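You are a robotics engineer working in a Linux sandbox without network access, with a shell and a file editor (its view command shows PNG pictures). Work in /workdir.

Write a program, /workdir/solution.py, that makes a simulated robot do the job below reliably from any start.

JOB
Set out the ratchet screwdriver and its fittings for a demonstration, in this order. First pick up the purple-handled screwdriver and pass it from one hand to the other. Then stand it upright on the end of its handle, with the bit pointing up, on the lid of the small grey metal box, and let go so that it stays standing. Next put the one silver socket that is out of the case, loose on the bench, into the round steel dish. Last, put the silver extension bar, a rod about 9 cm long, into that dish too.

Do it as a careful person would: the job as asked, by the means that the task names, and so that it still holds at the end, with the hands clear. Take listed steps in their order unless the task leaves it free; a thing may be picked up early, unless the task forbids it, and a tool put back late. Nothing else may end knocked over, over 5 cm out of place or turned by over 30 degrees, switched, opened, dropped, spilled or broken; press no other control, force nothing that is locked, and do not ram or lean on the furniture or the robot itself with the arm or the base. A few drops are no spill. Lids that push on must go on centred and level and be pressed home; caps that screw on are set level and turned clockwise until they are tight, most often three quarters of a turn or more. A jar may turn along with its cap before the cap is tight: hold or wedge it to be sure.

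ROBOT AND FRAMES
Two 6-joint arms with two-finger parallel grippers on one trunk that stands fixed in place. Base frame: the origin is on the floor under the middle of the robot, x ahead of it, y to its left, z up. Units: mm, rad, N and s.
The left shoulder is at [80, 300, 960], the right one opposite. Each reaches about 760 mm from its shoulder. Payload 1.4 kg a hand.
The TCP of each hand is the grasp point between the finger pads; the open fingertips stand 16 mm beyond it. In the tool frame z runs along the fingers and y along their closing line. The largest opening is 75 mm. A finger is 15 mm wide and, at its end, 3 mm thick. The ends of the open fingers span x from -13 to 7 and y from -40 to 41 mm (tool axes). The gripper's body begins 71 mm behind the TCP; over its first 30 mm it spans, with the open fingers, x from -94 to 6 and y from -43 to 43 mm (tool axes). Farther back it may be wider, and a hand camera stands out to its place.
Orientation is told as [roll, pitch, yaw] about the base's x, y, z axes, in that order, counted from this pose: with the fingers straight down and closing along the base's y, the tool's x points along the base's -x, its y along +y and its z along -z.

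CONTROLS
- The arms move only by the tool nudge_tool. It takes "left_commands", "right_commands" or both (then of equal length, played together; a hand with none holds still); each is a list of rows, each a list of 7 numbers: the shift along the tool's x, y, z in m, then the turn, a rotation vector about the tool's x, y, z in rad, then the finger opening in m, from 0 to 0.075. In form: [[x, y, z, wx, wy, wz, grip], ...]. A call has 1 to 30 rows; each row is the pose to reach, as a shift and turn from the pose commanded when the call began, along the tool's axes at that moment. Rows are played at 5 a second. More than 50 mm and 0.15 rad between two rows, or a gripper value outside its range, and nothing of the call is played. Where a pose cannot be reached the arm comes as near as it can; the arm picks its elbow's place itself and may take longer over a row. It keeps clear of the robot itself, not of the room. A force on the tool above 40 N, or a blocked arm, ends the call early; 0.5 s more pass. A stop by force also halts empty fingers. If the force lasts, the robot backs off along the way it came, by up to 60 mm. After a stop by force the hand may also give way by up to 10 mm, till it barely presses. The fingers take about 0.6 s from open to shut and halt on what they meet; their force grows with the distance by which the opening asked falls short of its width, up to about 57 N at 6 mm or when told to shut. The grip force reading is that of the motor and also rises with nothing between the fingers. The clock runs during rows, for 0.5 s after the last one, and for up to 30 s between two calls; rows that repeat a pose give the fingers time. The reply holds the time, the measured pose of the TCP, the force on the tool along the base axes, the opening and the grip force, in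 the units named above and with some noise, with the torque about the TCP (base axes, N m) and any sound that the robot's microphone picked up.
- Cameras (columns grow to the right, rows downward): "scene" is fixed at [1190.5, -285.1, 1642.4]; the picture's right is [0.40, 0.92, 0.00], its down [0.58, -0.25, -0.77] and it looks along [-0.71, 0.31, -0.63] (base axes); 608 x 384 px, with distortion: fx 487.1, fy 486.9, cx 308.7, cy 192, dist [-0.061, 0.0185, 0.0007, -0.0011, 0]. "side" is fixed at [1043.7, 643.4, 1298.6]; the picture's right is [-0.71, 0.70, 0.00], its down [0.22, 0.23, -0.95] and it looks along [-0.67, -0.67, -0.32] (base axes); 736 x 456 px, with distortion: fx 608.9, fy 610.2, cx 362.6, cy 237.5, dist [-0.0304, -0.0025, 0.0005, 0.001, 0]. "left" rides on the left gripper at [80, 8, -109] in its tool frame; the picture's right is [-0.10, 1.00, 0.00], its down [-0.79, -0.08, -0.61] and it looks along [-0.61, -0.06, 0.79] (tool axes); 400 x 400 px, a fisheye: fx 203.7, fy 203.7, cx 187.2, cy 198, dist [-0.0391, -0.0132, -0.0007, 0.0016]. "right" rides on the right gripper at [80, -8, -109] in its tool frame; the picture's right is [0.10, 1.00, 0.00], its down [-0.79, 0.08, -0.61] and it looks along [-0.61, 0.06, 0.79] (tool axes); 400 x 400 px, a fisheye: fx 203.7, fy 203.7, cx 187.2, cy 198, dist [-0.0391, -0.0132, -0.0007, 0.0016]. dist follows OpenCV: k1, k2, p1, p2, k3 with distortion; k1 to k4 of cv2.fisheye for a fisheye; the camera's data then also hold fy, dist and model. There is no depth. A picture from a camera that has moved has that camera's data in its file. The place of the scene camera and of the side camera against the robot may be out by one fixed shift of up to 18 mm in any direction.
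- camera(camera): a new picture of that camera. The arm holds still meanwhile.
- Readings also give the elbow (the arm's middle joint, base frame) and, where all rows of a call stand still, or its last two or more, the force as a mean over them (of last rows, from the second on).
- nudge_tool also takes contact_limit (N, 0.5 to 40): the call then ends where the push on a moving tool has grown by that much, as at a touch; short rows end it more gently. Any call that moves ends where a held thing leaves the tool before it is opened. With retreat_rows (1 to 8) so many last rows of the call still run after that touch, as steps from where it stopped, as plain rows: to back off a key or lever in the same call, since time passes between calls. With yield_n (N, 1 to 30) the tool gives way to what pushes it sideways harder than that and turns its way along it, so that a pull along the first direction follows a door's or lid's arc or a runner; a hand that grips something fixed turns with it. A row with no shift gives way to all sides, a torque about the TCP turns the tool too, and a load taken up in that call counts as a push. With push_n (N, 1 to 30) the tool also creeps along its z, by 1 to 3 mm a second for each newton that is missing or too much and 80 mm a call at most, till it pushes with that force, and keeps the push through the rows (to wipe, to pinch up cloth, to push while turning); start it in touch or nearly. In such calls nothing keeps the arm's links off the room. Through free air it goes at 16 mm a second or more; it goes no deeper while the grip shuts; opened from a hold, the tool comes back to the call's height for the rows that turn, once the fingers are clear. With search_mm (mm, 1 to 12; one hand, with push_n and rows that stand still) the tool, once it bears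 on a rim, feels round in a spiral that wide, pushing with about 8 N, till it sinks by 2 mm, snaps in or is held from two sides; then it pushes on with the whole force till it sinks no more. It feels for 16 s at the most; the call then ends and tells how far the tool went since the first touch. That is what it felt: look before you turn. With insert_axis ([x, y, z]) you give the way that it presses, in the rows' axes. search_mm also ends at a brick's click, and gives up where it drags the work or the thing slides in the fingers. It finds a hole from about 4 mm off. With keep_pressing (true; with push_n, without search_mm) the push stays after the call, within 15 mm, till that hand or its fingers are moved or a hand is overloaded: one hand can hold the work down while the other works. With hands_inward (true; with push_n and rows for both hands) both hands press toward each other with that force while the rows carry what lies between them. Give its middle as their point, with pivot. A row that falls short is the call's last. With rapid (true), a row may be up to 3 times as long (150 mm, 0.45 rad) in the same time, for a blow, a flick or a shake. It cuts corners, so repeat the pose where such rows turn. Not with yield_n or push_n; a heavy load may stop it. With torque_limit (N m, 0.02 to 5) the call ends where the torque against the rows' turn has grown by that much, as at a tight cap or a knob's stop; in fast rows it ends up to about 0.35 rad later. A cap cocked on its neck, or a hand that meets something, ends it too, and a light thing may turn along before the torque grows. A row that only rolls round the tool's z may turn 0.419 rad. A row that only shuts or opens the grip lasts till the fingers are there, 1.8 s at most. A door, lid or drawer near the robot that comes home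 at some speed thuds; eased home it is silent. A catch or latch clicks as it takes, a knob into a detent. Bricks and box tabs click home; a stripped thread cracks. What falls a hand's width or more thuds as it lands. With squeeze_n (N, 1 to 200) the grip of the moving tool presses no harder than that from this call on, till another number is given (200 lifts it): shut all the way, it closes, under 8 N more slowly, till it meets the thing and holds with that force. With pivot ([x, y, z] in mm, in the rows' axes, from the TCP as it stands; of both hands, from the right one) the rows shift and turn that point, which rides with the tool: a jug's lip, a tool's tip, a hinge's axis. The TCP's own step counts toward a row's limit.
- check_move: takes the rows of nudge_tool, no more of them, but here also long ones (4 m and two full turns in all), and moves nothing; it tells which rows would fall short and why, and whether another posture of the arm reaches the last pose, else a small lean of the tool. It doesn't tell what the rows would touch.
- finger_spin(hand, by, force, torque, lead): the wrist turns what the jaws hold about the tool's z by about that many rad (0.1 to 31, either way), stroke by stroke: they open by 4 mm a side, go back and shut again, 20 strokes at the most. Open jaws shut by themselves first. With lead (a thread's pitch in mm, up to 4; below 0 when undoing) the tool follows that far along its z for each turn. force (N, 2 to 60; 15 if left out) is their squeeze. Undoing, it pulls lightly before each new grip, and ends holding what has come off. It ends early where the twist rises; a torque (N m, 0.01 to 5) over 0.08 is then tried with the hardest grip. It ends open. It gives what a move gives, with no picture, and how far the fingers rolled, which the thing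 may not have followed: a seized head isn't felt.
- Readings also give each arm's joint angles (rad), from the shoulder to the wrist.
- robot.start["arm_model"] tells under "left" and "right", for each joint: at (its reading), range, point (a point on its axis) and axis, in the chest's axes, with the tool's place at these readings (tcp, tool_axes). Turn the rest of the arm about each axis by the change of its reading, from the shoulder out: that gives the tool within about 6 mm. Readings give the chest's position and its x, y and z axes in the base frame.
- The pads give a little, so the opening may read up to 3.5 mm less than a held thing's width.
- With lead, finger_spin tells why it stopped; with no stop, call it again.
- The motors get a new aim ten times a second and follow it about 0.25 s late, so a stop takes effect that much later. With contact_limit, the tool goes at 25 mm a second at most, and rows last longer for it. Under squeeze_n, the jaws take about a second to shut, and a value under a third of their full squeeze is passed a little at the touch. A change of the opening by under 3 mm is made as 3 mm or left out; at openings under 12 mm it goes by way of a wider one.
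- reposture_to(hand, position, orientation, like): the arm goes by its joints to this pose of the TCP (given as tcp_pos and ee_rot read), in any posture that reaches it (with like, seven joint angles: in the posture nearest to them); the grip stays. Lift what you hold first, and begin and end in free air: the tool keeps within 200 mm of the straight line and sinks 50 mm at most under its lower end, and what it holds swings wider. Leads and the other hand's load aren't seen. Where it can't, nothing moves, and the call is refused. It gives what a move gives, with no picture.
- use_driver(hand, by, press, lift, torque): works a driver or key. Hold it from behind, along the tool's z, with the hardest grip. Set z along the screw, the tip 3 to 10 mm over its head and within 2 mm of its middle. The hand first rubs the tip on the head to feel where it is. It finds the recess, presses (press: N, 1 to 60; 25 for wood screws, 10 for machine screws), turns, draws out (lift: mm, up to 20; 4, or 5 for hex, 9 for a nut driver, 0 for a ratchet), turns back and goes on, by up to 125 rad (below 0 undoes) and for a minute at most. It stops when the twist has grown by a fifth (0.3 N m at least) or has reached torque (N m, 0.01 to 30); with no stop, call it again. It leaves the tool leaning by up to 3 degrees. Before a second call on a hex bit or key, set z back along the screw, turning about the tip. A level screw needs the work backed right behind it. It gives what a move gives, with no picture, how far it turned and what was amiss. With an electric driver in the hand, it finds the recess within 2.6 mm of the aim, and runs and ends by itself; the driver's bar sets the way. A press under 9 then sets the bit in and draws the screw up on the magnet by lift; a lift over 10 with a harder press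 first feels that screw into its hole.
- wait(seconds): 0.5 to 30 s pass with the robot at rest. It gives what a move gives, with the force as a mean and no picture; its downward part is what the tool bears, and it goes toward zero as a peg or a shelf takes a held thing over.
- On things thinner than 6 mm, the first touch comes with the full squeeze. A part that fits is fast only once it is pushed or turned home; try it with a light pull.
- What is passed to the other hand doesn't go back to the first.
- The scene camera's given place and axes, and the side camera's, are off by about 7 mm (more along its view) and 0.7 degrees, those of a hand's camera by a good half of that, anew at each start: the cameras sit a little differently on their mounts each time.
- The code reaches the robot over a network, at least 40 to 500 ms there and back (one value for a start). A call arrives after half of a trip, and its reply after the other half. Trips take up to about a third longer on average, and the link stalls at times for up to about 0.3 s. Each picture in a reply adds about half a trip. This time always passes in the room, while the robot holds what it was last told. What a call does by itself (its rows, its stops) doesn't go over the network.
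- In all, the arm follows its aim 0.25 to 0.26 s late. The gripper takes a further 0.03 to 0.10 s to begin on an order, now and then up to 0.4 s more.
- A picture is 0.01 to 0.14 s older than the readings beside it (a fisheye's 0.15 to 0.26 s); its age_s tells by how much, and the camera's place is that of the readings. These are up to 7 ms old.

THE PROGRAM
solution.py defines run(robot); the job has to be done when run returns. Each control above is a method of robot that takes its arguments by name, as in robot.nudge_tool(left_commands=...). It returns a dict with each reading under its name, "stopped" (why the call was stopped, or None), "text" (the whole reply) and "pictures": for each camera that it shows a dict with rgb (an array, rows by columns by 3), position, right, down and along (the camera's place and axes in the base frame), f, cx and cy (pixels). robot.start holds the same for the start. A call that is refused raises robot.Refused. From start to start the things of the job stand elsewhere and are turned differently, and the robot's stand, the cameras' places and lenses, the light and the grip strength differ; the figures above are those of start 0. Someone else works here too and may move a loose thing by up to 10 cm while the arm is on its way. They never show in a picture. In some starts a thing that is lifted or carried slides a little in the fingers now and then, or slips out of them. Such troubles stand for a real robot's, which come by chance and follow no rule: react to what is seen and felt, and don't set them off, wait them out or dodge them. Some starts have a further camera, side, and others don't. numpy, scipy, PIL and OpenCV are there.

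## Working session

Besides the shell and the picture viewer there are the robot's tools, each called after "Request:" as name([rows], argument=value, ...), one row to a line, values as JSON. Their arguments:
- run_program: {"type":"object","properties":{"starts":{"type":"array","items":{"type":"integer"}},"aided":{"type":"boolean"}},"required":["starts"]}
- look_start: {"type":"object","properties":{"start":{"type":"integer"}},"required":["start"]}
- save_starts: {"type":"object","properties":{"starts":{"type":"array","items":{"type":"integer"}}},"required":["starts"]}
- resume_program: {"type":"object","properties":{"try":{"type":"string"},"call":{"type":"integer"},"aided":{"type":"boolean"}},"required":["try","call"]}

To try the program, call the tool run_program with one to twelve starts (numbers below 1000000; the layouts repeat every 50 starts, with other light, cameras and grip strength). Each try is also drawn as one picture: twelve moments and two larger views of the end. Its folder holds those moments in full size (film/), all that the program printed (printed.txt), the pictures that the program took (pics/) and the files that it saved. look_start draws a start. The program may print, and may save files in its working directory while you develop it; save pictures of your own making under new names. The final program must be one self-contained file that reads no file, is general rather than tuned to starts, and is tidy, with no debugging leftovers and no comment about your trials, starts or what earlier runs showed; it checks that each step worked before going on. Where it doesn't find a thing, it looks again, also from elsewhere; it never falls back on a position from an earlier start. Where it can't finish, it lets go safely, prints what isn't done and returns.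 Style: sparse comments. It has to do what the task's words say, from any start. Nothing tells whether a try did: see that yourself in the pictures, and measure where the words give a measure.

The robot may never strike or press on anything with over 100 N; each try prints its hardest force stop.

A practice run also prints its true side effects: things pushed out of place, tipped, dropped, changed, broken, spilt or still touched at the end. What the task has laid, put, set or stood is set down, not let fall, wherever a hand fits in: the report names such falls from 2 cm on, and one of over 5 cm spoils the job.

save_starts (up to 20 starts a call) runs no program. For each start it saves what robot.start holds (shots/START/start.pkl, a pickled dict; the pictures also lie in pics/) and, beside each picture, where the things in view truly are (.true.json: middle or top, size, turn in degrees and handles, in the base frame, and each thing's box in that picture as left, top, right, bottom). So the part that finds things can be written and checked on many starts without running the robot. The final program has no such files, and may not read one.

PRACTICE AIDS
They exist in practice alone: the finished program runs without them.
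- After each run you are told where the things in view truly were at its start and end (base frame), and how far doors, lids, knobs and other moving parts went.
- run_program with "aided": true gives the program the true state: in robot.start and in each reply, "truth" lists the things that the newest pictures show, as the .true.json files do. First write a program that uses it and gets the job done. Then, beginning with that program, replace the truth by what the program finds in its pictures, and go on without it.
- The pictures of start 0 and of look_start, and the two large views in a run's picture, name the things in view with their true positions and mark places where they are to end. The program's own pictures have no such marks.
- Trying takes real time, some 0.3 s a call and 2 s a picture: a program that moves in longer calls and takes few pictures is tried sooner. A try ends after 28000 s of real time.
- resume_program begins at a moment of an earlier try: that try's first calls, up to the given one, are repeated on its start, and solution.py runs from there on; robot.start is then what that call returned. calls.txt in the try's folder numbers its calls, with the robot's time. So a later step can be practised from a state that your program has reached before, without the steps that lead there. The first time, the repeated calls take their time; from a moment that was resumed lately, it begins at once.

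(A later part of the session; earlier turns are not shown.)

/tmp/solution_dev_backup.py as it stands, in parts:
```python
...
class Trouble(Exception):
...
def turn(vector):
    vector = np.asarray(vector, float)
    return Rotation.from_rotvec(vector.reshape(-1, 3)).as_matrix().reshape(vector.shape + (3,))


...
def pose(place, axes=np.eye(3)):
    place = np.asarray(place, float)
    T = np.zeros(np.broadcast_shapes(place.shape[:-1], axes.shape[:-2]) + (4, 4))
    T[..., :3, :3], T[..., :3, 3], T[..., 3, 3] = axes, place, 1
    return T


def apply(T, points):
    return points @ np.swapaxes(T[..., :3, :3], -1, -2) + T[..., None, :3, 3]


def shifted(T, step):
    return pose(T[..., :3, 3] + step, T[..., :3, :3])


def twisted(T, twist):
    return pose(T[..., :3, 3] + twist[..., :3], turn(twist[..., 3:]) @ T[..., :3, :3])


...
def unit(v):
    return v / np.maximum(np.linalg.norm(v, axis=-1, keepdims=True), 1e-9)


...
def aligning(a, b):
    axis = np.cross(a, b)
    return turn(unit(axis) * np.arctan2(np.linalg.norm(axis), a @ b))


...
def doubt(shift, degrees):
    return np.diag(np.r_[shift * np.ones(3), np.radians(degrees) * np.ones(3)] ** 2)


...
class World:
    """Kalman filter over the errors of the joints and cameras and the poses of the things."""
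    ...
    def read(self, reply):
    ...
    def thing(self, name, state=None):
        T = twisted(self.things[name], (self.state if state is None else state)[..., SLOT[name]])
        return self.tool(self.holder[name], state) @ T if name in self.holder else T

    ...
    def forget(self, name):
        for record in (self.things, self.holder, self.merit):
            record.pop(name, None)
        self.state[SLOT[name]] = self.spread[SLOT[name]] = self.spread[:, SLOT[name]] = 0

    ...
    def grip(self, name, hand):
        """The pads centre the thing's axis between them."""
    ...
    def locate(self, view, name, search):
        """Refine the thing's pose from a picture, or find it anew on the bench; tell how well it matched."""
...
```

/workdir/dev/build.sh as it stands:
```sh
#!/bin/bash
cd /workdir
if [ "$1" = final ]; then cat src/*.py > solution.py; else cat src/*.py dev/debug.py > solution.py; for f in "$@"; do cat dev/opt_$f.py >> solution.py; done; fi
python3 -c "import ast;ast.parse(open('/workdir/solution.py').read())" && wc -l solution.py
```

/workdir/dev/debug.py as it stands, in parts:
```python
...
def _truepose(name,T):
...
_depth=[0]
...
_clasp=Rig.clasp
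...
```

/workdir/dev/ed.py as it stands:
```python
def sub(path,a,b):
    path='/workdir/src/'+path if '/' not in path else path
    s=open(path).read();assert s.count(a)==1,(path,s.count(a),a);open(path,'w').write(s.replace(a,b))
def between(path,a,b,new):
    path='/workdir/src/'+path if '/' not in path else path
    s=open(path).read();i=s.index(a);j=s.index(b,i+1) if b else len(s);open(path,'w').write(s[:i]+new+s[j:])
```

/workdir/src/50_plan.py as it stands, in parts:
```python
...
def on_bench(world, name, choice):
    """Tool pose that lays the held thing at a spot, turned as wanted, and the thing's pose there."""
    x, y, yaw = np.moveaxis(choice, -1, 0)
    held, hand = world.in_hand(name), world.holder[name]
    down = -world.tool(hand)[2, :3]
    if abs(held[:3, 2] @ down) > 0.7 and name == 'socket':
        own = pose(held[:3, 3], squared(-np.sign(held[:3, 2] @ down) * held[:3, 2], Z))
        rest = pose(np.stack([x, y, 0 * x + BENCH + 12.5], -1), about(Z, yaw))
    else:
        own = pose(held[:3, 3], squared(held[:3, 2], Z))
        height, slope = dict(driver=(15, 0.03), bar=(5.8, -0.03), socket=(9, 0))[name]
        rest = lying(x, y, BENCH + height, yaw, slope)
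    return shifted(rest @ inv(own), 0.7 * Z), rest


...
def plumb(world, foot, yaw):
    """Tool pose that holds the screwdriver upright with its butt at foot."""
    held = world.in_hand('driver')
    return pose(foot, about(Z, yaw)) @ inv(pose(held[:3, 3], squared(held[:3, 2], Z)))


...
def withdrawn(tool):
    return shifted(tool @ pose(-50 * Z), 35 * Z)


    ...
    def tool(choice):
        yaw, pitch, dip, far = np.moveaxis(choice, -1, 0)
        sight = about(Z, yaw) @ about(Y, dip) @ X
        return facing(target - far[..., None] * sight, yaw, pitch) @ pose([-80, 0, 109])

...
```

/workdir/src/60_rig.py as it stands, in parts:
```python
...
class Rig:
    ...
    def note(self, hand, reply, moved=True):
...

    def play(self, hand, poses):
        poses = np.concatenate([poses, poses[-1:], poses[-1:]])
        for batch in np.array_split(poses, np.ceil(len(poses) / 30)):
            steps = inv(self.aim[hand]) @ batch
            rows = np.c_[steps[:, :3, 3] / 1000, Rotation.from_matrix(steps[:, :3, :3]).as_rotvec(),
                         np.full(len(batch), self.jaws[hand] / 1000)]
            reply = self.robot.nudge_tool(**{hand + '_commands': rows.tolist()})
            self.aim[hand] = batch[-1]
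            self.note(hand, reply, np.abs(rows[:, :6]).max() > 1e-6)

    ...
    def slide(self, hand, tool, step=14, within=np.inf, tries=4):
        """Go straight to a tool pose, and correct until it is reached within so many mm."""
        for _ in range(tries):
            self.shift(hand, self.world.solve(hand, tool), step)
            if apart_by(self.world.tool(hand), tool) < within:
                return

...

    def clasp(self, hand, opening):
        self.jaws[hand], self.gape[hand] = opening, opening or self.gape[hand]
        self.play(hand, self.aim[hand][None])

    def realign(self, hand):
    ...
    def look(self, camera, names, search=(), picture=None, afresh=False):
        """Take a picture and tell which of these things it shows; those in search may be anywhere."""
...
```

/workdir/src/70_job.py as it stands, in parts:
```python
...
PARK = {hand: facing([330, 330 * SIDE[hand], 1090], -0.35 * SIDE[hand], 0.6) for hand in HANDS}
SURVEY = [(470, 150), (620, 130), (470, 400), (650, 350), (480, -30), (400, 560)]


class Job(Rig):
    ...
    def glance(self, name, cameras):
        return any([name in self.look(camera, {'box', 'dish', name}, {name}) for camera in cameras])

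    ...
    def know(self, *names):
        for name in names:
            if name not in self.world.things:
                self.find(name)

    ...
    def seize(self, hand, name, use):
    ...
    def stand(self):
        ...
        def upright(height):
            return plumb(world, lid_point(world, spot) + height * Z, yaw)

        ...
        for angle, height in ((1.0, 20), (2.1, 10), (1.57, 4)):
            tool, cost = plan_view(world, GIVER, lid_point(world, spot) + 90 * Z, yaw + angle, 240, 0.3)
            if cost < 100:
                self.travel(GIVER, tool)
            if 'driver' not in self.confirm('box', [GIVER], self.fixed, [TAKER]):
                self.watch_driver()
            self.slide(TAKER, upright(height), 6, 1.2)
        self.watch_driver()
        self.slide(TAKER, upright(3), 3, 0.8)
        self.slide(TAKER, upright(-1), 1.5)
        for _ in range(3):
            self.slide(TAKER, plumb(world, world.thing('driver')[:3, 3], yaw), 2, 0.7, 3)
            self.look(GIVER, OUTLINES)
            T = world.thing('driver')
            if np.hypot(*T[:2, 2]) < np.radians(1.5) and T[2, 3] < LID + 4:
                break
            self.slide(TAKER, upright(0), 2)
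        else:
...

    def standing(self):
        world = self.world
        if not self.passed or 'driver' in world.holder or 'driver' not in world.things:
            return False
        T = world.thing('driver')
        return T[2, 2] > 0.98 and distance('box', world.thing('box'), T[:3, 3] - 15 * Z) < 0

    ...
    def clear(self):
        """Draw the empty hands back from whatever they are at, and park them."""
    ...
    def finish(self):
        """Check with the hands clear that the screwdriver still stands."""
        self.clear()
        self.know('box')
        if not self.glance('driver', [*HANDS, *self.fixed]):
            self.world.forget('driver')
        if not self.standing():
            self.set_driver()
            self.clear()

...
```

Request:
resume_program(try="026_start169", call=64, aided=true)

```text
start 169: the program ran to its end; ended at 1306 s after 755 calls; force stops 0; side effects: none; picture: runs/030_start169/film.png
truly, at the start (base frame, mm): ratchet screwdriver middle [452.0, -300.0, 916.0], turned -90.0 degrees; box cover plate middle [480.0, 200.0, 941.0], turned -90.0 degrees; thirteen millimetre socket middle [512.0, -94.0, 912.0], turned 49.0 degrees; steel parts dish middle [736.0, 181.0, 921.0], turned -28.0 degrees; extension bar middle [624.0, -19.0, 906.0], turned -90.0 degrees; die-cast box middle [480.0, 200.0, 920.0], turned -90.0 degrees; ratchet collar middle [513.0, -300.0, 917.0], turned to -0.0 degrees (shut -24.0, open 24.0); back cover screw middle [508.0, 152.0, 941.0], turned -90.0 degrees; magnetic bit holder middle [560.0, -300.0, 919.0], turned to -0.0 degrees (shut 0.0, open 360.0); cross-head bit middle [606.0, -300.0, 920.0], turned -90.0 degrees
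truly, at the end (base frame, mm): ratchet screwdriver middle [488.0, 205.0, 997.0], turned -30.0 degrees; box cover plate middle [480.0, 200.0, 941.0], turned -90.0 degrees; thirteen millimetre socket middle [512.0, -94.0, 912.0], turned 49.0 degrees; steel parts dish middle [736.0, 181.0, 921.0], turned -28.0 degrees; extension bar middle [624.0, -19.0, 906.0], turned -90.0 degrees; magnetic bit holder middle [488.0, 205.0, 1105.0], turned to -0.3 degrees (shut 0.0, open 360.0); ratchet collar middle [488.0, 205.0, 1057.0], turned to -0.0 degrees (shut -24.0, open 24.0); cross-head bit middle [488.0, 205.0, 1151.0], turned -30.0 degrees; back cover screw middle [508.0, 152.0, 941.0], turned -90.0 degrees; front cover screw middle [452.0, 248.0, 941.0], turned -90.0 degrees; die-cast box middle [480.0, 200.0, 920.0], turned -90.0 degrees
truly, parts that move: ratchet collar turns from -24 (shut) to 24 (open) degrees: -0 at the start, -0.2 to -0 on the way, -0 at the end; magnetic bit holder turns from 0 (shut) to 360 (open) degrees: -0 at the start, -0.4 to 1.6 on the way, -0.3 at the end
150
```

```bash
cd /workdir && cat > /tmp/o.py <<'E'
import pickle,sys,numpy as np,glob
np.set_printoptions(precision=1,suppress=True,linewidth=200)
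out=pickle.load(open(glob.glob(f'/workdir/runs/{sys.argv[1]}*/out.pkl')[0],'rb'))
print(len(out))
print(np.sort([abs(o[2][0]) for o in out])[::-1][:30])
for k in np.argsort([-abs(o[2][0]) for o in out])[:14]: print(k,*out[k])
a=np.array([(o[1][0],o[2][0]) for o in out]);print(np.corrcoef(a.T)[0,1],a.std(0))
E
python /tmp/o.py 030
```

```text
150
[3.  1.  0.5 0.5 0.4 0.2 0.1 0.1 0.1 0.1 0.1 0.1 0.1 0.1 0.  0.  0.  0.  0.  0.  0.  0.  0.  0.  0.  0.  0.  0.  0.  0. ]
0 2 [-1.   0.2] [-3.  -0.2] [0.5 0.2 1.9] [482.0, 200.0, 997.0] [481.0, 201.0, 997.0] 32.7 [-1.5, -0.1, -1.9] 2.0
4 2 [ 2.1 -0.4] [ 1.  -0.2] [0.5 1.  4.9] [482.0, 203.0, 997.0] [482.0, 204.0, 997.0] 33.2 [-0.2, 0.2, 0.8] 1.700000000000017
7 3 [0.2 1. ] [-0.5 -7.4] [ 0.1 -0.8 10.1] [484.0, 196.0, 997.0] [491.0, 203.0, 997.0] 31.1 [-0.1, 0.0, 1.2] 2.4000000000000057
11 3 [0.5 1.2] [-0.5  1.5] [-0.6  0.2  7. ] [483.0, 201.0, 997.0] [483.0, 201.0, 997.0] 6.8 [-0.8, -0.8, 1.4] 2.3000000000000114
2 2 [-1.2  0.5] [0.4 0.7] [ 1.4 -0.2  5.6] [483.0, 200.0, 997.0] [484.0, 200.0, 997.0] 33.2 [-0.7, -1.0, 1.2] 2.0999999999999943
8 2 [-0.2  0.3] [-0.2  0.3] [-0.1 -0.6  7.2] [479.0, 196.0, 997.0] [479.0, 195.0, 997.0] 6.5 [0.6, -1.4, 0.4] 2.4000000000000057
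6 2 [ 0.6 -0.9] [-0.1 -0.5] [-0.   0.8  5.2] [485.0, 203.0, 997.0] [485.0, 204.0, 997.0] 31.9 [-0.2, -1.5, 0.2] 2.0999999999999943
1 3 [-1.6 -1. ] [-0.1 -0.5] [1.2 0.1 5.7] [484.0, 200.0, 997.0] [485.0, 199.0, 997.0] 32.4 [0.3, 0.4, 0.5] 2.1999999999999886
14 2 [-0.3 -0.2] [-0.1 -0.5] [-0.9 -0.5  6. ] [487.0, 201.0, 997.0] [487.0, 201.0, 997.0] 9.2 [-2.1, -1.1, 0.1] 2.1000000000000227
13 3 [1.5 0.5] [0.1 0.5] [-0.7 -0.1  9.1] [479.0, 198.0, 997.0] [478.0, 199.0, 997.0] 9.2 [-3.4, -0.8, -0.2] 2.5
10 2 [-0.3  1.1] [-0.1  0.8] [-0.6 -0.3  7.6] [483.0, 201.0, 997.0] [483.0, 200.0, 997.0] 6.5 [-0.6, -0.4, 2.1] 2.3000000000000114
9 3 [-0.1 -0.5] [ 0.1 -0.8] [-0.5  0.6  8.1] [485.0, 200.0, 997.0] [485.0, 201.0, 997.0] 6.5 [-1.9, 0.3, 0.2] 2.5
16 2 [ 0.1 -0.8] [ 0.1 -0.8] [-1.4 -0.8  7. ] [482.0, 198.0, 997.0] [481.0, 198.0, 997.0] 9.7 [1.8, -0.1, -0.6] 2.2999999999999545
15 3 [-0.4 -2.1] [ 0.1 -2.2] [-1.7 -0.1  9.4] [485.0, 201.0, 997.0] [486.0, 201.0, 997.0] 9.2 [-0.4, 0.8, 0.6] 2.1999999999999886
0.35540730738939963 [0.3 0.3]
```

```bash
cd /workdir && cat > dev/x_rel.py <<'E'
import numpy as np, time, pickle
from scipy.spatial.transform import Rotation as R
np.set_printoptions(precision=1,suppress=True,linewidth=200)
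def run(robot):
    S={'r':robot.start};rng=np.random.default_rng(3)
    def axes(): return R.from_euler('xyz',S['r']['left_ee_rot']).as_matrix()*[-1,1,-1]
    def tcp(): return np.array(S['r']['left_tcp_pos'])
    A=axes()
    f=A[:,2]*[1,1,0];f/=np.linalg.norm(f);F=np.array([f,np.cross([0,0,1],f),[0,0,1]])
    def mid():
        t={x['name']:x for x in S['r'].get('truth',[])}
        return t.get('ratchet screwdriver',{}).get('centre'),t.get('cross-head bit',{}).get('centre')
    def tilt():
        a,b=mid()
        return np.degrees((F@(np.array(b)-a))[:2]/154) if a and b else np.array([99,99.])
    def row(step,rot,g):
        A=axes();return [*(A.T@F.T@np.array(step,float)/1000),*(A.T@F.T@np.radians(rot)),g/1000]
    def play(rows,**k): S['r']=robot.nudge_tool(left_commands=rows,**k)
    def go(step,rot=(0,0,0),n=1,hold=2,g=0,**k):
        play([row(np.array(step)*min(i+1,n)/n,np.array(rot)*min(i+1,n)/n,g) for i in range(n+hold)],**k)
    out=[];home=np.array(mid()[0],float);rel=tcp()-home;A0=A;info=None
    for k in range(130):
        t0=tilt();r0=S['r'];c0=mid()[0];p0=tcp()
        play([row([0,0,0.1*i],[0,0,0],40) for i in range(2)]+[row([0,0,0],[0,0,0],0)]*3,squeeze_n=200)
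        t1=tilt();mv=F@(tcp()-p0)
        out.append(dict(kind='p',t0=t0,t1=t1,mv=mv,c0=c0,c1=mid()[0],w=r0['left_grip_width'],F=F@r0['left_wrist_force'],info=info,rel=F@(p0-c0-rel)))
        if np.abs(t1).max()>25: break
        for _ in range(2):
            d=F@(np.array(mid()[0])+rel-tcp());w=F@np.degrees(R.from_matrix(A0@axes().T).as_rotvec());t0=tilt();c0=mid()[0]
            play([row([0,0,0],[0,0,0],42)]+[row(d,w,42)]*3+[row(d,w,0)]*3)
            out.append(dict(kind='r',t0=t0,t1=tilt(),mv=d,c0=c0,c1=mid()[0],w=S['r']['left_grip_width']))
            if np.linalg.norm(np.array(mid()[0])+rel-tcp())<3: break
        if np.abs(tilt()).max()>25 or S['r']['left_grip_width']<25: break
        go([0,0,12],n=3)
        want=rng.uniform(-1.2,1.2,2)
        for _ in range(2):
            d=want-tilt();off=F@(home-mid()[0]);go([*(off[:2]+rng.uniform(-1,1,2)),0],[-d[1],d[0],0],2)
        e=rng.uniform(1,5)
        go([0,0,home[2]-mid()[0][2]-e],n=5)
        for _ in range(3):
            if mid()[0][2]>997.5: go([0,0,-2])
        lat=rng.uniform(-2.5,2.5,2)*(k%2)
        if k%2: go([*lat,0])
        info=(round(e,1),lat)
    pickle.dump(out,open('out.pkl','wb'));print(len(out))
E
cp dev/x_rel.py solution.py
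```

```text
(no output)
```

Request:
resume_program(try="026_start169", call=64, aided=true)

```text
start 169: the program crashed; ended at 962 s after 451 calls; force stops 0; side effects: none; picture: runs/031_start169/film.png
truly, at the start (base frame, mm): ratchet screwdriver middle [452.0, -300.0, 916.0], turned -90.0 degrees; box cover plate middle [480.0, 200.0, 941.0], turned -90.0 degrees; thirteen millimetre socket middle [512.0, -94.0, 912.0], turned 49.0 degrees; steel parts dish middle [736.0, 181.0, 921.0], turned -28.0 degrees; extension bar middle [624.0, -19.0, 906.0], turned -90.0 degrees; die-cast box middle [480.0, 200.0, 920.0], turned -90.0 degrees; ratchet collar middle [513.0, -300.0, 917.0], turned to -0.0 degrees (shut -24.0, open 24.0); back cover screw middle [508.0, 152.0, 941.0], turned -90.0 degrees; magnetic bit holder middle [560.0, -300.0, 919.0], turned to -0.0 degrees (shut 0.0, open 360.0); cross-head bit middle [606.0, -300.0, 920.0], turned -90.0 degrees
truly, at the end (base frame, mm): ratchet screwdriver middle [635.0, 206.0, 917.0], turned -152.0 degrees; box cover plate middle [480.0, 200.0, 941.0], turned -90.0 degrees; thirteen millimetre socket middle [512.0, -94.0, 912.0], turned 49.0 degrees; steel parts dish middle [736.0, 181.0, 921.0], turned -28.0 degrees; extension bar middle [624.0, -19.0, 906.0], turned -90.0 degrees; back cover screw middle [508.0, 152.0, 941.0], turned -90.0 degrees; front cover screw middle [452.0, 248.0, 941.0], turned -90.0 degrees; die-cast box middle [480.0, 200.0, 920.0], turned -90.0 degrees; ratchet collar middle [659.0, 150.0, 917.0], turned to 0.3 degrees (shut -24.0, open 24.0); magnetic bit holder middle [677.0, 107.0, 918.0], turned to 2.2 degrees (shut 0.0, open 360.0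); cross-head bit middle [695.0, 64.0, 918.0], turned -149.0 degrees
truly, parts that move: ratchet collar turns from -24 (shut) to 24 (open) degrees: -0 at the start, -0.1 to 0.3 on the way, 0.3 at the end; magnetic bit holder turns from 0 (shut) to 360 (open) degrees: -0 at the start, -0 to 2.2 on the way, 2.2 at the end
Traceback (most recent call last):
  File "solution.py", line 30, in run
    play([row([0,0,0],[0,0,0],42)]+[row(d,w,42)]*3+[row(d,w,0)]*3)
    ~~~~^^^^^^^^^^^^^^^^^^^^^^^^^^^^^^^^^^^^^^^^^^^^^^^^^^^^^^^^^^
  File "solution.py", line 18, in play
    def play(rows,**k): S['r']=robot.nudge_tool(left_commands=rows,**k)
                               ~~~~~~~~~~~~~~~~^^^^^^^^^^^^^^^^^^^^^^^^
Refused: row 2 steps farther than a row can; nothing moved
```

```bash
cd /workdir && cat > /tmp/o.py <<'E'
import pickle,sys,numpy as np,glob
np.set_printoptions(precision=1,suppress=True,linewidth=200)
out=pickle.load(open(glob.glob(f'/workdir/runs/{sys.argv[1]}*/out.pkl')[0],'rb'))
for kind in sorted({o['kind'] for o in out}):
    s=[(i,o) for i,o in enumerate(out) if o['kind']==kind];print(kind,len(s))
    print(np.sort([abs(o['t1'][0]) for i,o in s])[::-1][:24])
    for i,o in sorted(s,key=lambda x:-abs(x[1]['t1'][0]))[:int(sys.argv[2])]: print(i,*[f'{k}={v}' for k,v in o.items() if k!='kind'])
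print(*[f'{k}={v}' for k,v in out[-1].items()])
E
python /tmp/o.py 031 8
```

```text
Traceback (most recent call last):
  File "/tmp/o.py", line 3, in <module>
    out=pickle.load(open(glob.glob(f'/workdir/runs/{sys.argv[1]}*/out.pkl')[0],'rb'))
                         ~~~~~~~~~~~~~~~~~~~~~~~~~~~~~~~~~~~~~~~~~~~~~~~~~~^^^
IndexError: list index out of range
```

```bash
cd /workdir && ls runs | tail -3 && wc -l src/*.py | tail -1 && python - <<'E'
s=open('dev/x_rel.py').read()
s=s.replace("def run(robot):\n","out=[]\ndef run(robot):\n    try: trial(robot)\n    finally: pickle.dump(out,open('out.pkl','wb'));print(len(out))\ndef trial(robot):\n").replace("out=[];home","home").replace("    pickle.dump(out,open('out.pkl','wb'));print(len(out))\n","",0)
s=s.replace("            if np.linalg.norm(np.array(mid()[0])+rel-tcp())<3: break","            if np.linalg.norm(np.array(mid()[0])+rel-tcp())<3 or np.abs(tilt()).max()>25: break")
open('dev/x_rel.py','w').write(s)
E
cp dev/x_rel.py solution.py; python -c "import ast;ast.parse(open('solution.py').read())"
```

```text
029_start169
030_start169
031_start169
 1657 total
```

Request:
resume_program(try="026_start169", call=64, aided=true)

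```text
start 169: the program crashed; ended at 460 s after 182 calls; force stops 0; side effects: driver is still touched; driver collar is still touched; picture: runs/032_start169/film.png
truly, at the start (base frame, mm): ratchet screwdriver middle [452.0, -300.0, 916.0], turned -90.0 degrees; box cover plate middle [480.0, 200.0, 941.0], turned -90.0 degrees; thirteen millimetre socket middle [512.0, -94.0, 912.0], turned 49.0 degrees; steel parts dish middle [736.0, 181.0, 921.0], turned -28.0 degrees; extension bar middle [624.0, -19.0, 906.0], turned -90.0 degrees; die-cast box middle [480.0, 200.0, 920.0], turned -90.0 degrees; ratchet collar middle [513.0, -300.0, 917.0], turned to -0.0 degrees (shut -24.0, open 24.0); back cover screw middle [508.0, 152.0, 941.0], turned -90.0 degrees; magnetic bit holder middle [560.0, -300.0, 919.0], turned to -0.0 degrees (shut 0.0, open 360.0); cross-head bit middle [606.0, -300.0, 920.0], turned -90.0 degrees
truly, at the end (base frame, mm): ratchet screwdriver middle [483.0, 200.0, 997.0], turned -9.0 degrees; box cover plate middle [480.0, 200.0, 941.0], turned -90.0 degrees; thirteen millimetre socket middle [512.0, -94.0, 912.0], turned 49.0 degrees; steel parts dish middle [736.0, 181.0, 921.0], turned -28.0 degrees; extension bar middle [624.0, -19.0, 906.0], turned -90.0 degrees; ratchet collar middle [484.0, 199.0, 1057.0], turned to -0.0 degrees (shut -24.0, open 24.0); magnetic bit holder middle [485.0, 199.0, 1105.0], turned to -0.9 degrees (shut 0.0, open 360.0); back cover screw middle [508.0, 152.0, 941.0], turned -90.0 degrees; cross-head bit middle [486.0, 198.0, 1151.0], turned -10.0 degrees; die-cast box middle [480.0, 200.0, 920.0], turned -90.0 degrees; front cover screw middle [452.0, 248.0,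 941.0], turned -90.0 degrees; hex bit middle [824.0, -89.0, 925.0], turned -90.0 degrees; hex bit middle [824.0, -100.0, 925.0], turned -90.0 degrees; hex bit middle [824.0, -111.0, 925.0], turned -90.0 degrees
truly, parts that move: ratchet collar turns from -24 (shut) to 24 (open) degrees: -0 at the start, -0.1 to -0 on the way, -0 at the end; magnetic bit holder turns from 0 (shut) to 360 (open) degrees: -0 at the start, -0.9 to -0 on the way, -0.9 at the end
67
Traceback (most recent call last):
  File "solution.py", line 6, in run
    try: trial(robot)
         ~~~~~^^^^^^^
  File "solution.py", line 34, in trial
    play([row([0,0,0],[0,0,0],42)]+[row(d,w,42)]*3+[row(d,w,0)]*3)
    ~~~~^^^^^^^^^^^^^^^^^^^^^^^^^^^^^^^^^^^^^^^^^^^^^^^^^^^^^^^^^^
  File "solution.py", line 22, in play
    def play(rows,**k): S['r']=robot.nudge_tool(left_commands=rows,**k)
                               ~~~~~~~~~~~~~~~~^^^^^^^^^^^^^^^^^^^^^^^^
Refused: row 2 steps farther than a row can; nothing moved
```

```bash
cd /workdir && dev/build.sh final; python /tmp/o.py $(ls runs | tail -1 | cut -c1-3) 7
```

```text
1657 solution.py
p 26
[3.  2.9 1.7 1.3 1.  0.9 0.8 0.8 0.7 0.7 0.5 0.4 0.3 0.2 0.2 0.2 0.2 0.2 0.2 0.1 0.1 0.1 0.1 0.1]
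0 t0=[-1.   0.2] t1=[-3.  -0.2] mv=[0.5 0.2 1.9] c0=[482.0, 200.0, 997.0] c1=[481.0, 201.0, 997.0] w=32.7 F=[-1.2 -0.9 -1.9] info=None rel=[0. 0. 0.]
63 t0=[-1.2 -0.8] t1=[-2.9 -1. ] mv=[0.5 0.2 4.4] c0=[484.0, 199.0, 997.0] c1=[483.0, 200.0, 997.0] w=32.4 F=[1.6 1.8 1.6] info=(4.8, array([-1.8, -1.9])) rel=[-0.9  0.5 -1.5]
14 t0=[0.7 0.9] t1=[1.7 1.5] mv=[1.  0.3 5.9] c0=[482.0, 200.0, 997.0] c1=[482.0, 199.0, 997.0] w=31.9 F=[0.8 0.5 0.2] info=(1.6, array([ 1., -1.])) rel=[-0.8  0.1 -0.2]
66 t0=[ 1.5 -0.3] t1=[ 1.3 -0. ] mv=[1.9 0.9 3.6] c0=[482.0, 199.0, 997.0] c1=[483.0, 200.0, 997.0] w=30.0 F=[-1.4  0.2  1.4] info=(2.9, array([0., 0.])) rel=[21.4  0.7 -3.5]
43 t0=[ 1.2 -0.5] t1=[ 1.  -0.2] mv=[0.8 0.2 2.4] c0=[481.0, 200.0, 997.0] c1=[481.0, 200.0, 997.0] w=32.7 F=[-2.3 -1.   0.5] info=(3.1, array([ 0., -0.])) rel=[1.4 0.1 0.5]
12 t0=[-0.7  0.4] t1=[0.9 0.6] mv=[1.  0.1 5.3] c0=[483.0, 199.0, 997.0] c1=[484.0, 199.0, 997.0] w=32.9 F=[ 0.2 -1.   1.2] info=(3.7, array([ 0., -0.])) rel=[-0.7  1.2  1.8]
17 t0=[ 1.2 -0.5] t1=[-0.8 -0.1] mv=[0.1 0.8 0.1] c0=[481.0, 200.0, 997.0] c1=[480.0, 201.0, 997.0] w=32.7 F=[-4.1 -1.1 -0.8] info=(1.7, array([0., 0.])) rel=[ 2.3 -0.1  2.8]
r 41
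[17.7  9.   0.7  0.4  0.4  0.3  0.3  0.3  0.3  0.3  0.3  0.3  0.3  0.2  0.2  0.2  0.2  0.2  0.2  0.2  0.2  0.2  0.1  0.1]
65 t0=[-9.  -0.5] t1=[-17.7  -0.8] mv=[-5.3  0.6  4.8] c0=[478.0, 204.0, 997.0] c1=[471.0, 208.0, 996.0] w=30.0
64 t0=[-2.9 -1. ] t1=[-9.  -0.5] mv=[-0.9 -0.4 -2.9] c0=[483.0, 200.0, 997.0] c1=[478.0, 204.0, 997.0] w=31.3
44 t0=[ 1.  -0.2] t1=[ 0.7 -0.4] mv=[-2.2 -0.3 -2.9] c0=[481.0, 200.0, 997.0] c1=[481.0, 201.0, 997.0] w=32.9
51 t0=[0. 0.] t1=[-0.4  0.6] mv=[ 1.6  0.2 -4.8] c0=[482.0, 199.0, 997.0] c1=[482.0, 200.0, 997.0] w=32.7
55 t0=[ 0.2 -0.3] t1=[ 0.4 -0.6] mv=[ 0.7 -1.3 -6.9] c0=[482.0, 200.0, 997.0] c1=[482.0, 201.0, 997.0] w=32.9
11 t0=[ 0.1 -2.2] t1=[-0.3 -1.5] mv=[ 0.9  0.5 -4.7] c0=[483.0, 200.0, 997.0] c1=[483.0, 200.0, 997.0] w=32.9
1 t0=[-3.  -0.2] t1=[-0.3 -0.2] mv=[-1.9  0.1 -1.9] c0=[481.0, 201.0, 997.0] c1=[482.0, 200.0, 997.0] w=32.9
kind=p t0=[ 1.5 -0.3] t1=[ 1.3 -0. ] mv=[1.9 0.9 3.6] c0=[482.0, 199.0, 997.0] c1=[483.0, 200.0, 997.0] w=30.0 F=[-1.4  0.2  1.4] info=(2.9, array([0., 0.])) rel=[21.4  0.7 -3.5]
```

```bash
cd /workdir && python - <<'E'
s=open('dev/x_rel.py').read()
a=s.index("    for k in range(130):");b=s.index("        go([0,0,12],n=3)")
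s=s[:a]+'''    O=[0,0,0]
    for k in range(70):
        t0=tilt();r0=S['r'];c0=mid()[0];p0=tcp();w=r0['left_grip_width']
        play([row(O,O,w+4.5)]+[row(O,O,0)]*2)
        t1=tilt();mv=F@(tcp()-p0)
        out.append(dict(kind='a',t0=t0,t1=t1,mv=mv,w=w,info=info,dt=round(S['r']['time']-r0['time'],1)))
        if np.abs(t1).max()<1.8:
            p0=tcp();w=S['r']['left_grip_width']
            play([row([0,0,0.05*i],O,w+4.5) for i in range(2)]+[row(O,O,0)]*3)
            out.append(dict(kind='b',t0=t1,t1=tilt(),mv=F@(tcp()-p0),w=w))
        for _ in range(3):
            if np.abs(tilt()).max()<2: break
            d=-tilt();go([0,0,8],n=2);go(O,[-d[1],d[0],0],3);go([0,0,home[2]-mid()[0][2]-2],n=4)
        for _ in range(2):
            d=F@(np.array(mid()[0])+rel-tcp());w=F@np.degrees(R.from_matrix(A0@axes().T).as_rotvec());t0=tilt()
            if np.linalg.norm(d)<3.5: break
            play([row(O,O,42)]+[row(d,w,42)]*3+[row(d,w,0)]*3)
        if np.abs(tilt()).max()>25 or S['r']['left_grip_width']<25: break
'''+s[b:]
s=s.replace("lat=rng.uniform(-2.5,2.5,2)*(k%2)\n        if k%2: go","lat=rng.uniform(-2.5,2.5,2)\n        go").replace("e=rng.uniform(1,5)","e=rng.uniform(2,8)")
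open('dev/x_rel.py','w').write(s)
E
cp dev/x_rel.py solution.py; python -c "import ast;ast.parse(open('solution.py').read())"
```

```text
(no output)
```

Request:
resume_program(try="026_start169", call=64, aided=true)

```text
start 169: the program crashed; ended at 843 s after 405 calls; force stops 0; side effects: none; picture: runs/033_start169/film.png
truly, at the start (base frame, mm): ratchet screwdriver middle [452.0, -300.0, 916.0], turned -90.0 degrees; box cover plate middle [480.0, 200.0, 941.0], turned -90.0 degrees; thirteen millimetre socket middle [512.0, -94.0, 912.0], turned 49.0 degrees; steel parts dish middle [736.0, 181.0, 921.0], turned -28.0 degrees; extension bar middle [624.0, -19.0, 906.0], turned -90.0 degrees; die-cast box middle [480.0, 200.0, 920.0], turned -90.0 degrees; ratchet collar middle [513.0, -300.0, 917.0], turned to -0.0 degrees (shut -24.0, open 24.0); back cover screw middle [508.0, 152.0, 941.0], turned -90.0 degrees; magnetic bit holder middle [560.0, -300.0, 919.0], turned to -0.0 degrees (shut 0.0, open 360.0); cross-head bit middle [606.0, -300.0, 920.0], turned -90.0 degrees
truly, at the end (base frame, mm): ratchet screwdriver middle [656.0, 165.0, 917.0], turned -167.0 degrees; box cover plate middle [480.0, 200.0, 941.0], turned -90.0 degrees; thirteen millimetre socket middle [512.0, -94.0, 912.0], turned 49.0 degrees; steel parts dish middle [736.0, 181.0, 921.0], turned -28.0 degrees; extension bar middle [624.0, -19.0, 906.0], turned -90.0 degrees; back cover screw middle [508.0, 152.0, 941.0], turned -90.0 degrees; front cover screw middle [452.0, 248.0, 941.0], turned -90.0 degrees; die-cast box middle [480.0, 200.0, 920.0], turned -90.0 degrees; ratchet collar middle [668.0, 106.0, 917.0], turned to 0.0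 degrees (shut -24.0, open 24.0); magnetic bit holder middle [678.0, 59.0, 917.0], turned to 2.5 degrees (shut 0.0, open 360.0); cross-head bit middle [687.0, 14.0, 917.0], turned -167.0 degrees
truly, parts that move: ratchet collar turns from -24 (shut) to 24 (open) degrees: -0 at the start, -0 to -0 on the way, 0 at the end; magnetic bit holder turns from 0 (shut) to 360 (open) degrees: -0 at the start, -0 to 2.5 on the way, 2.5 at the end
92
Traceback (most recent call last):
  File "solution.py", line 6, in run
    try: trial(robot)
         ~~~~~^^^^^^^
  File "solution.py", line 42, in trial
    play([row(O,O,42)]+[row(d,w,42)]*3+[row(d,w,0)]*3)
    ~~~~^^^^^^^^^^^^^^^^^^^^^^^^^^^^^^^^^^^^^^^^^^^^^^
  File "solution.py", line 22, in play
    def play(rows,**k): S['r']=robot.nudge_tool(left_commands=rows,**k)
                               ~~~~~~~~~~~~~~~~^^^^^^^^^^^^^^^^^^^^^^^^
Refused: row 2 steps farther than a row can; nothing moved
```

```bash
cd /workdir; dev/build.sh final; python /tmp/o.py $(ls runs | tail -1 | cut -c1-3) 7
```

```text
1657 solution.py
a 47
[2.4 1.7 1.5 1.3 1.3 1.2 1.2 1.2 1.2 1.  1.  0.8 0.7 0.5 0.5 0.4 0.3 0.3 0.3 0.3 0.3 0.3 0.3 0.2]
0 t0=[-1.   0.2] t1=[-2.4  0.2] mv=[0.4 0.3 1.9] w=32.7 info=None dt=1.7
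85 t0=[-1.9  0.1] t1=[1.7 0.2] mv=[0.3 0.8 6.3] w=31.6 info=(4.2, array([-1.5,  1.8])) dt=2.0
31 t0=[-0.8 -0.1] t1=[-1.5 -0.5] mv=[ 0.4 -0.1  3.5] w=32.4 info=(6.0, array([-0.8, -1.5])) dt=1.6
23 t0=[-1.9  0.1] t1=[-1.3  0. ] mv=[ 0.5 -0.   5.3] w=33.2 info=(5.2, array([-1.5,  1.2])) dt=1.6
35 t0=[-1.3  0. ] t1=[-1.3  0. ] mv=[0.  0.  2.2] w=32.4 info=(7.3, array([-2.2,  0.4])) dt=1.5
11 t0=[-0.1  0.8] t1=[1.2 0.8] mv=[0.7 1.1 7. ] w=33.2 info=(2.9, array([ 1., -1.])) dt=1.7
17 t0=[0.9 0.6] t1=[1.2 0.8] mv=[1.1 0.3 5.5] w=32.4 info=(3.3, array([ 1.8, -1.9])) dt=1.9
b 45
[2.6 1.8 1.3 0.8 0.6 0.5 0.4 0.3 0.3 0.3 0.3 0.3 0.3 0.3 0.3 0.2 0.2 0.2 0.2 0.2 0.2 0.2 0.2 0.2]
70 t0=[ 0.1 -0.8] t1=[ 2.6 -0.5] mv=[ 0.5 -0.   0.7] w=33.2
30 t0=[ 0.1 -0.8] t1=[-1.8 -0.7] mv=[ 0.1 -0.   0.3] w=33.2
24 t0=[-1.3  0. ] t1=[-1.3  0. ] mv=[-0.  -0.1  0.1] w=33.5
36 t0=[-1.3  0. ] t1=[-0.8 -0.1] mv=[ 0.1 -0.1  0.2] w=32.9
22 t0=[ 1.2 -0.5] t1=[-0.6 -0.4] mv=[0.4 0.1 2. ] w=32.9
50 t0=[-0.1 -0.5] t1=[ 0.5 -0.1] mv=[0.4 0.4 2.5] w=32.9
84 t0=[0.8 0.1] t1=[-0.4  0.6] mv=[0.1 0.7 1.9] w=32.7
kind=a t0=[-2.4 -1.1] t1=[ 1.2 -3.2] mv=[0.1 0.1 0.6] w=32.7 info=(7.4, array([-1.4, -1.7])) dt=1.5
```

```bash
cd /workdir && python - <<'E'
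s=open('dev/x_rel.py').read()
a=s.index("    for k in range(70):")
s=s[:a]+'''    play([row(O,O,37.5)]+[row(O,O,0)]*2)
    for k in range(110):
        for _ in range(4):
            if np.abs(tilt()).max()<1.7: break
            d=np.clip(-tilt(),-15,15);go([0,0,8],n=2);go(O,[-d[1],d[0],0],3);go([0,0,home[2]-mid()[0][2]-2],n=4)
            play([row(O,O,S['r']['left_grip_width']+4.5)]+[row(O,O,0)]*2)
        w=S['r']['left_grip_width']
        if np.abs(tilt()).max()>10 or w<25: break
        mode=(200,2)[k%2]
        if mode<200: play([row(O,O,0)]*4,squeeze_n=mode)
        t0=tilt();p0=tcp();g=S['r']['left_grip_force'];c0=mid()[0]
        play([row([0,0,0.02],O,w+7)])
        out.append(dict(kind=str(mode),t0=t0,t1=tilt(),mv=F@(tcp()-p0),w=w,g=g,c0=c0))
        play([row(O,O,0)]*2,squeeze_n=200)
'''
open('dev/x_rel2.py','w').write(s)
E
cp dev/x_rel2.py solution.py; python -c "import ast;ast.parse(open('solution.py').read())"
```

```text
(no output)
```

Request:
resume_program(try="026_start169", call=64, aided=true)

```text
start 169: the program ran to its end; ended at 481 s after 280 calls; force stops 0; side effects: driver is still touched; driver collar is still touched; picture: runs/034_start169/film.png
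truly, at the start (base frame, mm): ratchet screwdriver middle [452.0, -300.0, 916.0], turned -90.0 degrees; box cover plate middle [480.0, 200.0, 941.0], turned -90.0 degrees; thirteen millimetre socket middle [512.0, -94.0, 912.0], turned 49.0 degrees; steel parts dish middle [736.0, 181.0, 921.0], turned -28.0 degrees; extension bar middle [624.0, -19.0, 906.0], turned -90.0 degrees; die-cast box middle [480.0, 200.0, 920.0], turned -90.0 degrees; ratchet collar middle [513.0, -300.0, 917.0], turned to -0.0 degrees (shut -24.0, open 24.0); back cover screw middle [508.0, 152.0, 941.0], turned -90.0 degrees; magnetic bit holder middle [560.0, -300.0, 919.0], turned to -0.0 degrees (shut 0.0, open 360.0); cross-head bit middle [606.0, -300.0, 920.0], turned -90.0 degrees
truly, at the end (base frame, mm): ratchet screwdriver middle [478.0, 201.0, 997.0], turned -1.0 degrees; box cover plate middle [480.0, 200.0, 941.0], turned -90.0 degrees; thirteen millimetre socket middle [512.0, -94.0, 912.0], turned 49.0 degrees; steel parts dish middle [736.0, 181.0, 921.0], turned -28.0 degrees; extension bar middle [624.0, -19.0, 906.0], turned -90.0 degrees; ratchet collar middle [478.0, 201.0, 1057.0], turned to 0.0 degrees (shut -24.0, open 24.0); magnetic bit holder middle [478.0, 201.0, 1105.0], turned to -0.0 degrees (shut 0.0, open 360.0); cross-head bit middle [478.0, 201.0, 1151.0], turned -1.0 degrees; back cover screw middle [508.0, 152.0, 941.0], turned -90.0 degrees; front cover screw middle [452.0, 248.0, 941.0], turned -90.0 degrees; die-cast box middle [480.0, 200.0, 920.0], turned -90.0 degrees
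truly, parts that move: ratchet collar turns from -24 (shut) to 24 (open) degrees: -0 at the start, -0 to -0 on the way, 0 at the end; magnetic bit holder turns from 0 (shut) to 360 (open) degrees: -0 at the start, -0 to -0 on the way, -0 at the end
110
```

```bash
cd /workdir; dev/build.sh final; sed -i "s/abs(o\['t1'\]\[0\])/np.linalg.norm(o['t1'])/; s/abs(x\[1\]\['t1'\]\[0\])/np.linalg.norm(x[1]['t1'])/" /tmp/o.py; python /tmp/o.py $(ls runs | tail -1 | cut -c1-3) 4
```

```text
1657 solution.py
2 55
[1.3 0.8 0.7 0.5 0.5 0.5 0.5 0.4 0.4 0.4 0.4 0.4 0.4 0.4 0.4 0.  0.  0.  0.  0.  0.  0.  0.  0. ]
37 t0=[0. 0.] t1=[-0.5 -1.2] mv=[-0.1 -0.4 -0.2] w=32.4 g=5.8 c0=[478.0, 201.0, 997.0]
35 t0=[0.1 0.5] t1=[-0.4 -0.7] mv=[ 0.1 -0.1  0. ] w=32.4 g=6.2 c0=[477.0, 201.0, 997.0]
11 t0=[-0.1  0.8] t1=[ 0.4 -0.6] mv=[-0.1  0.1  0. ] w=32.4 g=6.1 c0=[477.0, 201.0, 997.0]
25 t0=[0. 0.] t1=[0.1 0.5] mv=[ 0.1 -0.1  0. ] w=32.7 g=5.7 c0=[478.0, 201.0, 997.0]
200 55
[1.7 1.3 1.3 1.1 1.1 0.8 0.8 0.7 0.7 0.5 0.5 0.5 0.5 0.4 0.4 0.4 0.4 0.4 0.4 0.4 0.  0.  0.  0. ]
18 t0=[0.1 0.5] t1=[0.8 1.4] mv=[ 0.1 -0.2  0. ] w=32.7 g=53.8 c0=[477.0, 201.0, 997.0]
40 t0=[0. 0.] t1=[-0.5 -1.2] mv=[ 0.1 -0.2  0. ] w=32.7 g=54.1 c0=[478.0, 201.0, 997.0]
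72 t0=[-0.2  0.3] t1=[-0.5 -1.2] mv=[0. 0. 0.] w=32.7 g=54.2 c0=[478.0, 201.0, 997.0]
50 t0=[0. 0.] t1=[ 0.6 -0.9] mv=[-0.2  0.5  0.1] w=32.7 g=53.1 c0=[478.0, 201.0, 997.0]
kind=2 t0=[0. 0.] t1=[0. 0.] mv=[ 0.1 -0.2  0. ] w=32.7 g=6.1 c0=[478.0, 201.0, 997.0]
```

```bash
cd /workdir && cp -r src /tmp/src_ctx9 && cat dev/ed.py dev/opt_driveronly.py && python - <<'E'
exec(open('dev/ed.py').read())
R,J,P='src/60_rig.py','src/70_job.py','src/50_plan.py'
sub(R,"    def play(self, hand, poses):","    def play(self, hand, poses, **options):")
sub(R,"nudge_tool(**{hand + '_commands': rows.tolist()})","nudge_tool(**{hand + '_commands': rows.tolist()}, **options)")
sub(R,"""    def clasp(self, hand, opening):
        self.jaws[hand], self.gape[hand] = opening, opening or self.gape[hand]
        self.play(hand, self.aim[hand][None])
""","""    def clasp(self, hand, opening, squeeze=200):
        self.jaws[hand], self.gape[hand] = opening, opening or self.gape[hand]
        self.play(hand, self.aim[hand][None], squeeze_n=squeeze)

    def unload(self, hand, name):
        \"\"\"Let go of a thing that has been set down and catch it again at once: the arm relaxes, the thing settles.\"\"\"
        world = self.world
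        T, slack = world.thing(name), (world.opening[hand] + 4.5) / 1000
        rows = [[0] * 6 + [opening] for opening in (slack, 0, 0, slack, 0, 0)]
        self.note(hand, self.robot.nudge_tool(**{hand + '_commands': rows}), False)
        world.put(name, T, doubt(1, 1))
        world.grip(name, hand)
""")
between(J,"        self.slide(TAKER, upright(3), 3, 0.8)\n","    def standing(self):","""        for _ in range(4):
            self.slide(TAKER, upright(3), 3, 0.8)
            self.slide(TAKER, upright(-1), 1.5)
            self.slide(TAKER, plumb(world, world.thing('driver')[:3, 3], yaw), 2, 0.7, 3)
            if self.poised():
                self.unload(TAKER, 'driver')
                if self.poised():
                    return self.let_stand()
        raise Trouble('the screwdriver does not come to stand upright')

    def poised(self):
        self.look(GIVER, OUTLINES)
        T = self.world.thing('driver')
        return np.hypot(*T[:2, 2]) < np.radians(1.5) and T[2, 3] < LID + 4

    def let_stand(self):
        \"\"\"Let go gently and draw back; if the screwdriver has tipped against the hand, take hold of it again.\"\"\"
        world = self.world
        T = world.thing('driver')
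        rest = pose([*T[:2, 3], LID], aligning(T[:3, 2], Z) @ T[:3, :3])
        self.clasp(TAKER, 0, GENTLY)
        world.put('driver', rest, doubt(3, 3))
        for opening in (world.opening[TAKER] + 6, WIDE):
            self.clasp(TAKER, opening, GENTLY)
        tipped, evidence = copy.deepcopy(world), 0
        tipped.put('driver', twisted(rest, np.r_[0 * Z, 0.33 * np.cross(world.tool(TAKER)[:3, 2], Z)]), doubt(3, 3))
        for camera in HANDS:
            self.look(camera, {'box'})
            if self.view.usable:
                evidence += tipped.locate(self.view, 'driver', False) - world.locate(self.view, 'driver', False)
        if evidence > 0.3:
            world.put('driver', tipped.thing('driver'), doubt(3, 3))
            self.seize(TAKER, 'driver', None)
            self.slide(TAKER, shifted(world.tool(TAKER), 30 * Z))
            raise Trouble('the screwdriver has tipped against the hand')
        self.slide(TAKER, withdrawn(world.tool(TAKER)), 8)
        self.check_driver()

    def check_driver(self):
        self.clear()
        self.know('box')
        if not self.glance('driver', [*HANDS, *self.fixed]):
            self.world.forget('driver')

""")
sub(J,"""        self.clear()
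        self.know('box')
        if not self.glance('driver', [*HANDS, *self.fixed]):
            self.world.forget('driver')
        if not self.standing():""","""        self.check_driver()
        if not self.standing():""")
sub(J,"(480, -30), (400, 560)]\n","(480, -30), (400, 560)]\nGENTLY = 2\n")
sub(P,"""    return shifted(rest @ inv(own), 0.7 * Z), rest""","""    tool = rest @ inv(own)
    return shifted(tool, np.maximum(BENCH + 0.7 - apply(tool, 16 * Z[None])[..., 2], 0.7) * Z), rest""")
E
sed -n '/def stand(self)/,/def set_driver/p' src/70_job.py
```

```text
def sub(path,a,b):
    path='/workdir/src/'+path if '/' not in path else path
    s=open(path).read();assert s.count(a)==1,(path,s.count(a),a);open(path,'w').write(s.replace(a,b))
def between(path,a,b,new):
    path='/workdir/src/'+path if '/' not in path else path
    s=open(path).read();i=s.index(a);j=s.index(b,i+1) if b else len(s);open(path,'w').write(s[:i]+new+s[j:])

Job.stow=lambda self,name:None
    def stand(self):
        world, self.passed = self.world, True
        self.park(GIVER)
        self.recall('box')
        spot, yaw = self.feasible(plan_stand(world, self.spots), 'stand the screwdriver')

        def upright(height):
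            return plumb(world, lid_point(world, spot) + height * Z, yaw)

        self.travel(TAKER, upright(45), 'box')
        self.slide(TAKER, upright(35), within=4)
        self.feel(TAKER, 'driver')
        for angle, height in ((1.0, 20), (2.1, 10), (1.57, 4)):
            tool, cost = plan_view(world, GIVER, lid_point(world, spot) + 90 * Z, yaw + angle, 240, 0.3)
            if cost < 100:
                self.travel(GIVER, tool)
            if 'driver' not in self.confirm('box', [GIVER], self.fixed, [TAKER]):
                self.watch_driver()
            self.slide(TAKER, upright(height), 6, 1.2)
        self.watch_driver()
        for _ in range(4):
            self.slide(TAKER, upright(3), 3, 0.8)
            self.slide(TAKER, upright(-1), 1.5)
            self.slide(TAKER, plumb(world, world.thing('driver')[:3, 3], yaw), 2, 0.7, 3)
            if self.poised():
                self.unload(TAKER, 'driver')
                if self.poised():
                    return self.let_stand()
        raise Trouble('the screwdriver does not come to stand upright')

    def poised(self):
        self.look(GIVER, OUTLINES)
        T = self.world.thing('driver')
        return np.hypot(*T[:2, 2]) < np.radians(1.5) and T[2, 3] < LID + 4

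    def let_stand(self):
        """Let go gently and draw back; if the screwdriver has tipped against the hand, take hold of it again."""
        world = self.world
        T = world.thing('driver')
        rest = pose([*T[:2, 3], LID], aligning(T[:3, 2], Z) @ T[:3, :3])
        self.clasp(TAKER, 0, GENTLY)
        world.put('driver', rest, doubt(3, 3))
        for opening in (world.opening[TAKER] + 6, WIDE):
            self.clasp(TAKER, opening, GENTLY)
        tipped, evidence = copy.deepcopy(world), 0
        tipped.put('driver', twisted(rest, np.r_[0 * Z, 0.33 * np.cross(world.tool(TAKER)[:3, 2], Z)]), doubt(3, 3))
        for camera in HANDS:
            self.look(camera, {'box'})
            if self.view.usable:
                evidence += tipped.locate(self.view, 'driver', False) - world.locate(self.view, 'driver', False)
        if evidence > 0.3:
            world.put('driver', tipped.thing('driver'), doubt(3, 3))
            self.seize(TAKER, 'driver', None)
            self.slide(TAKER, shifted(world.tool(TAKER), 30 * Z))
            raise Trouble('the screwdriver has tipped against the hand')
        self.slide(TAKER, withdrawn(world.tool(TAKER)), 8)
        self.check_driver()

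    def check_driver(self):
        self.clear()
        self.know('box')
        if not self.glance('driver', [*HANDS, *self.fixed]):
            self.world.forget('driver')

    def standing(self):
        world = self.world
        if not self.passed or 'driver' in world.holder or 'driver' not in world.things:
            return False
        T = world.thing('driver')
        return T[2, 2] > 0.98 and distance('box', world.thing('box'), T[:3, 3] - 15 * Z) < 0

    def set_driver(self):
```

```bash
cd /workdir && cat > dev/opt_tip.py <<'E'

_ls=Job.let_stand;_tipn=[0]
def _tip(self):
    _tipn[0]+=1
    if _tipn[0]==1:
        w=self.world;tool=w.tool(TAKER);foot=pose(w.thing('driver')[:3,3])
        self.slide(TAKER,foot@pose(0*Z,turn(0.1*np.cross(tool[:3,2],Z)))@inv(foot)@tool,2,1,3)
    _ls(self)
Job.let_stand=_tip
E
cat >> dev/debug.py <<'E'
def _tilt(self):
    t={x['name']:x for x in self.reply.get('truth',[])};U=_truepose('driver',t)
    f=unit(self.world.tool(TAKER)[:3,2]*[1,1,0])
    return None if U is None else np.degrees([U[:3,2]@f,U[:3,2]@np.cross(Z,f)])
_unl=Rig.unload
def _g(self,hand,name):
    a=_tilt(self);p=self.world.tool(hand)[:3,3];_unl(self,hand,name);print(' '*_depth[0]+'. unload',a,_tilt(self),'moved',self.world.tool(hand)[:3,3]-p,'w',self.world.opening[hand])
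Rig.unload=_g
_cl2=Rig.clasp
def _g(self,hand,opening,squeeze=200):
    _clasp(self,hand,opening,squeeze);print(' '*_depth[0]+f'. clasp {hand} {opening:.0f} -> {self.world.opening[hand]}',*(['tilt',_tilt(self)] if squeeze<200 else []))
Rig.clasp=_g
_loc2=World.locate
def _loc(self,view,name,search):
    m=_loc2(self,view,name,search)
    import sys
    if sys._getframe(1).f_code.co_name=='let_stand': print(' '*_depth[0]+f'* lean test {view.name} {m:.2f}')
    return m
World.locate=_loc
E
dev/build.sh driveronly tip
```

```text
1833 solution.py
```

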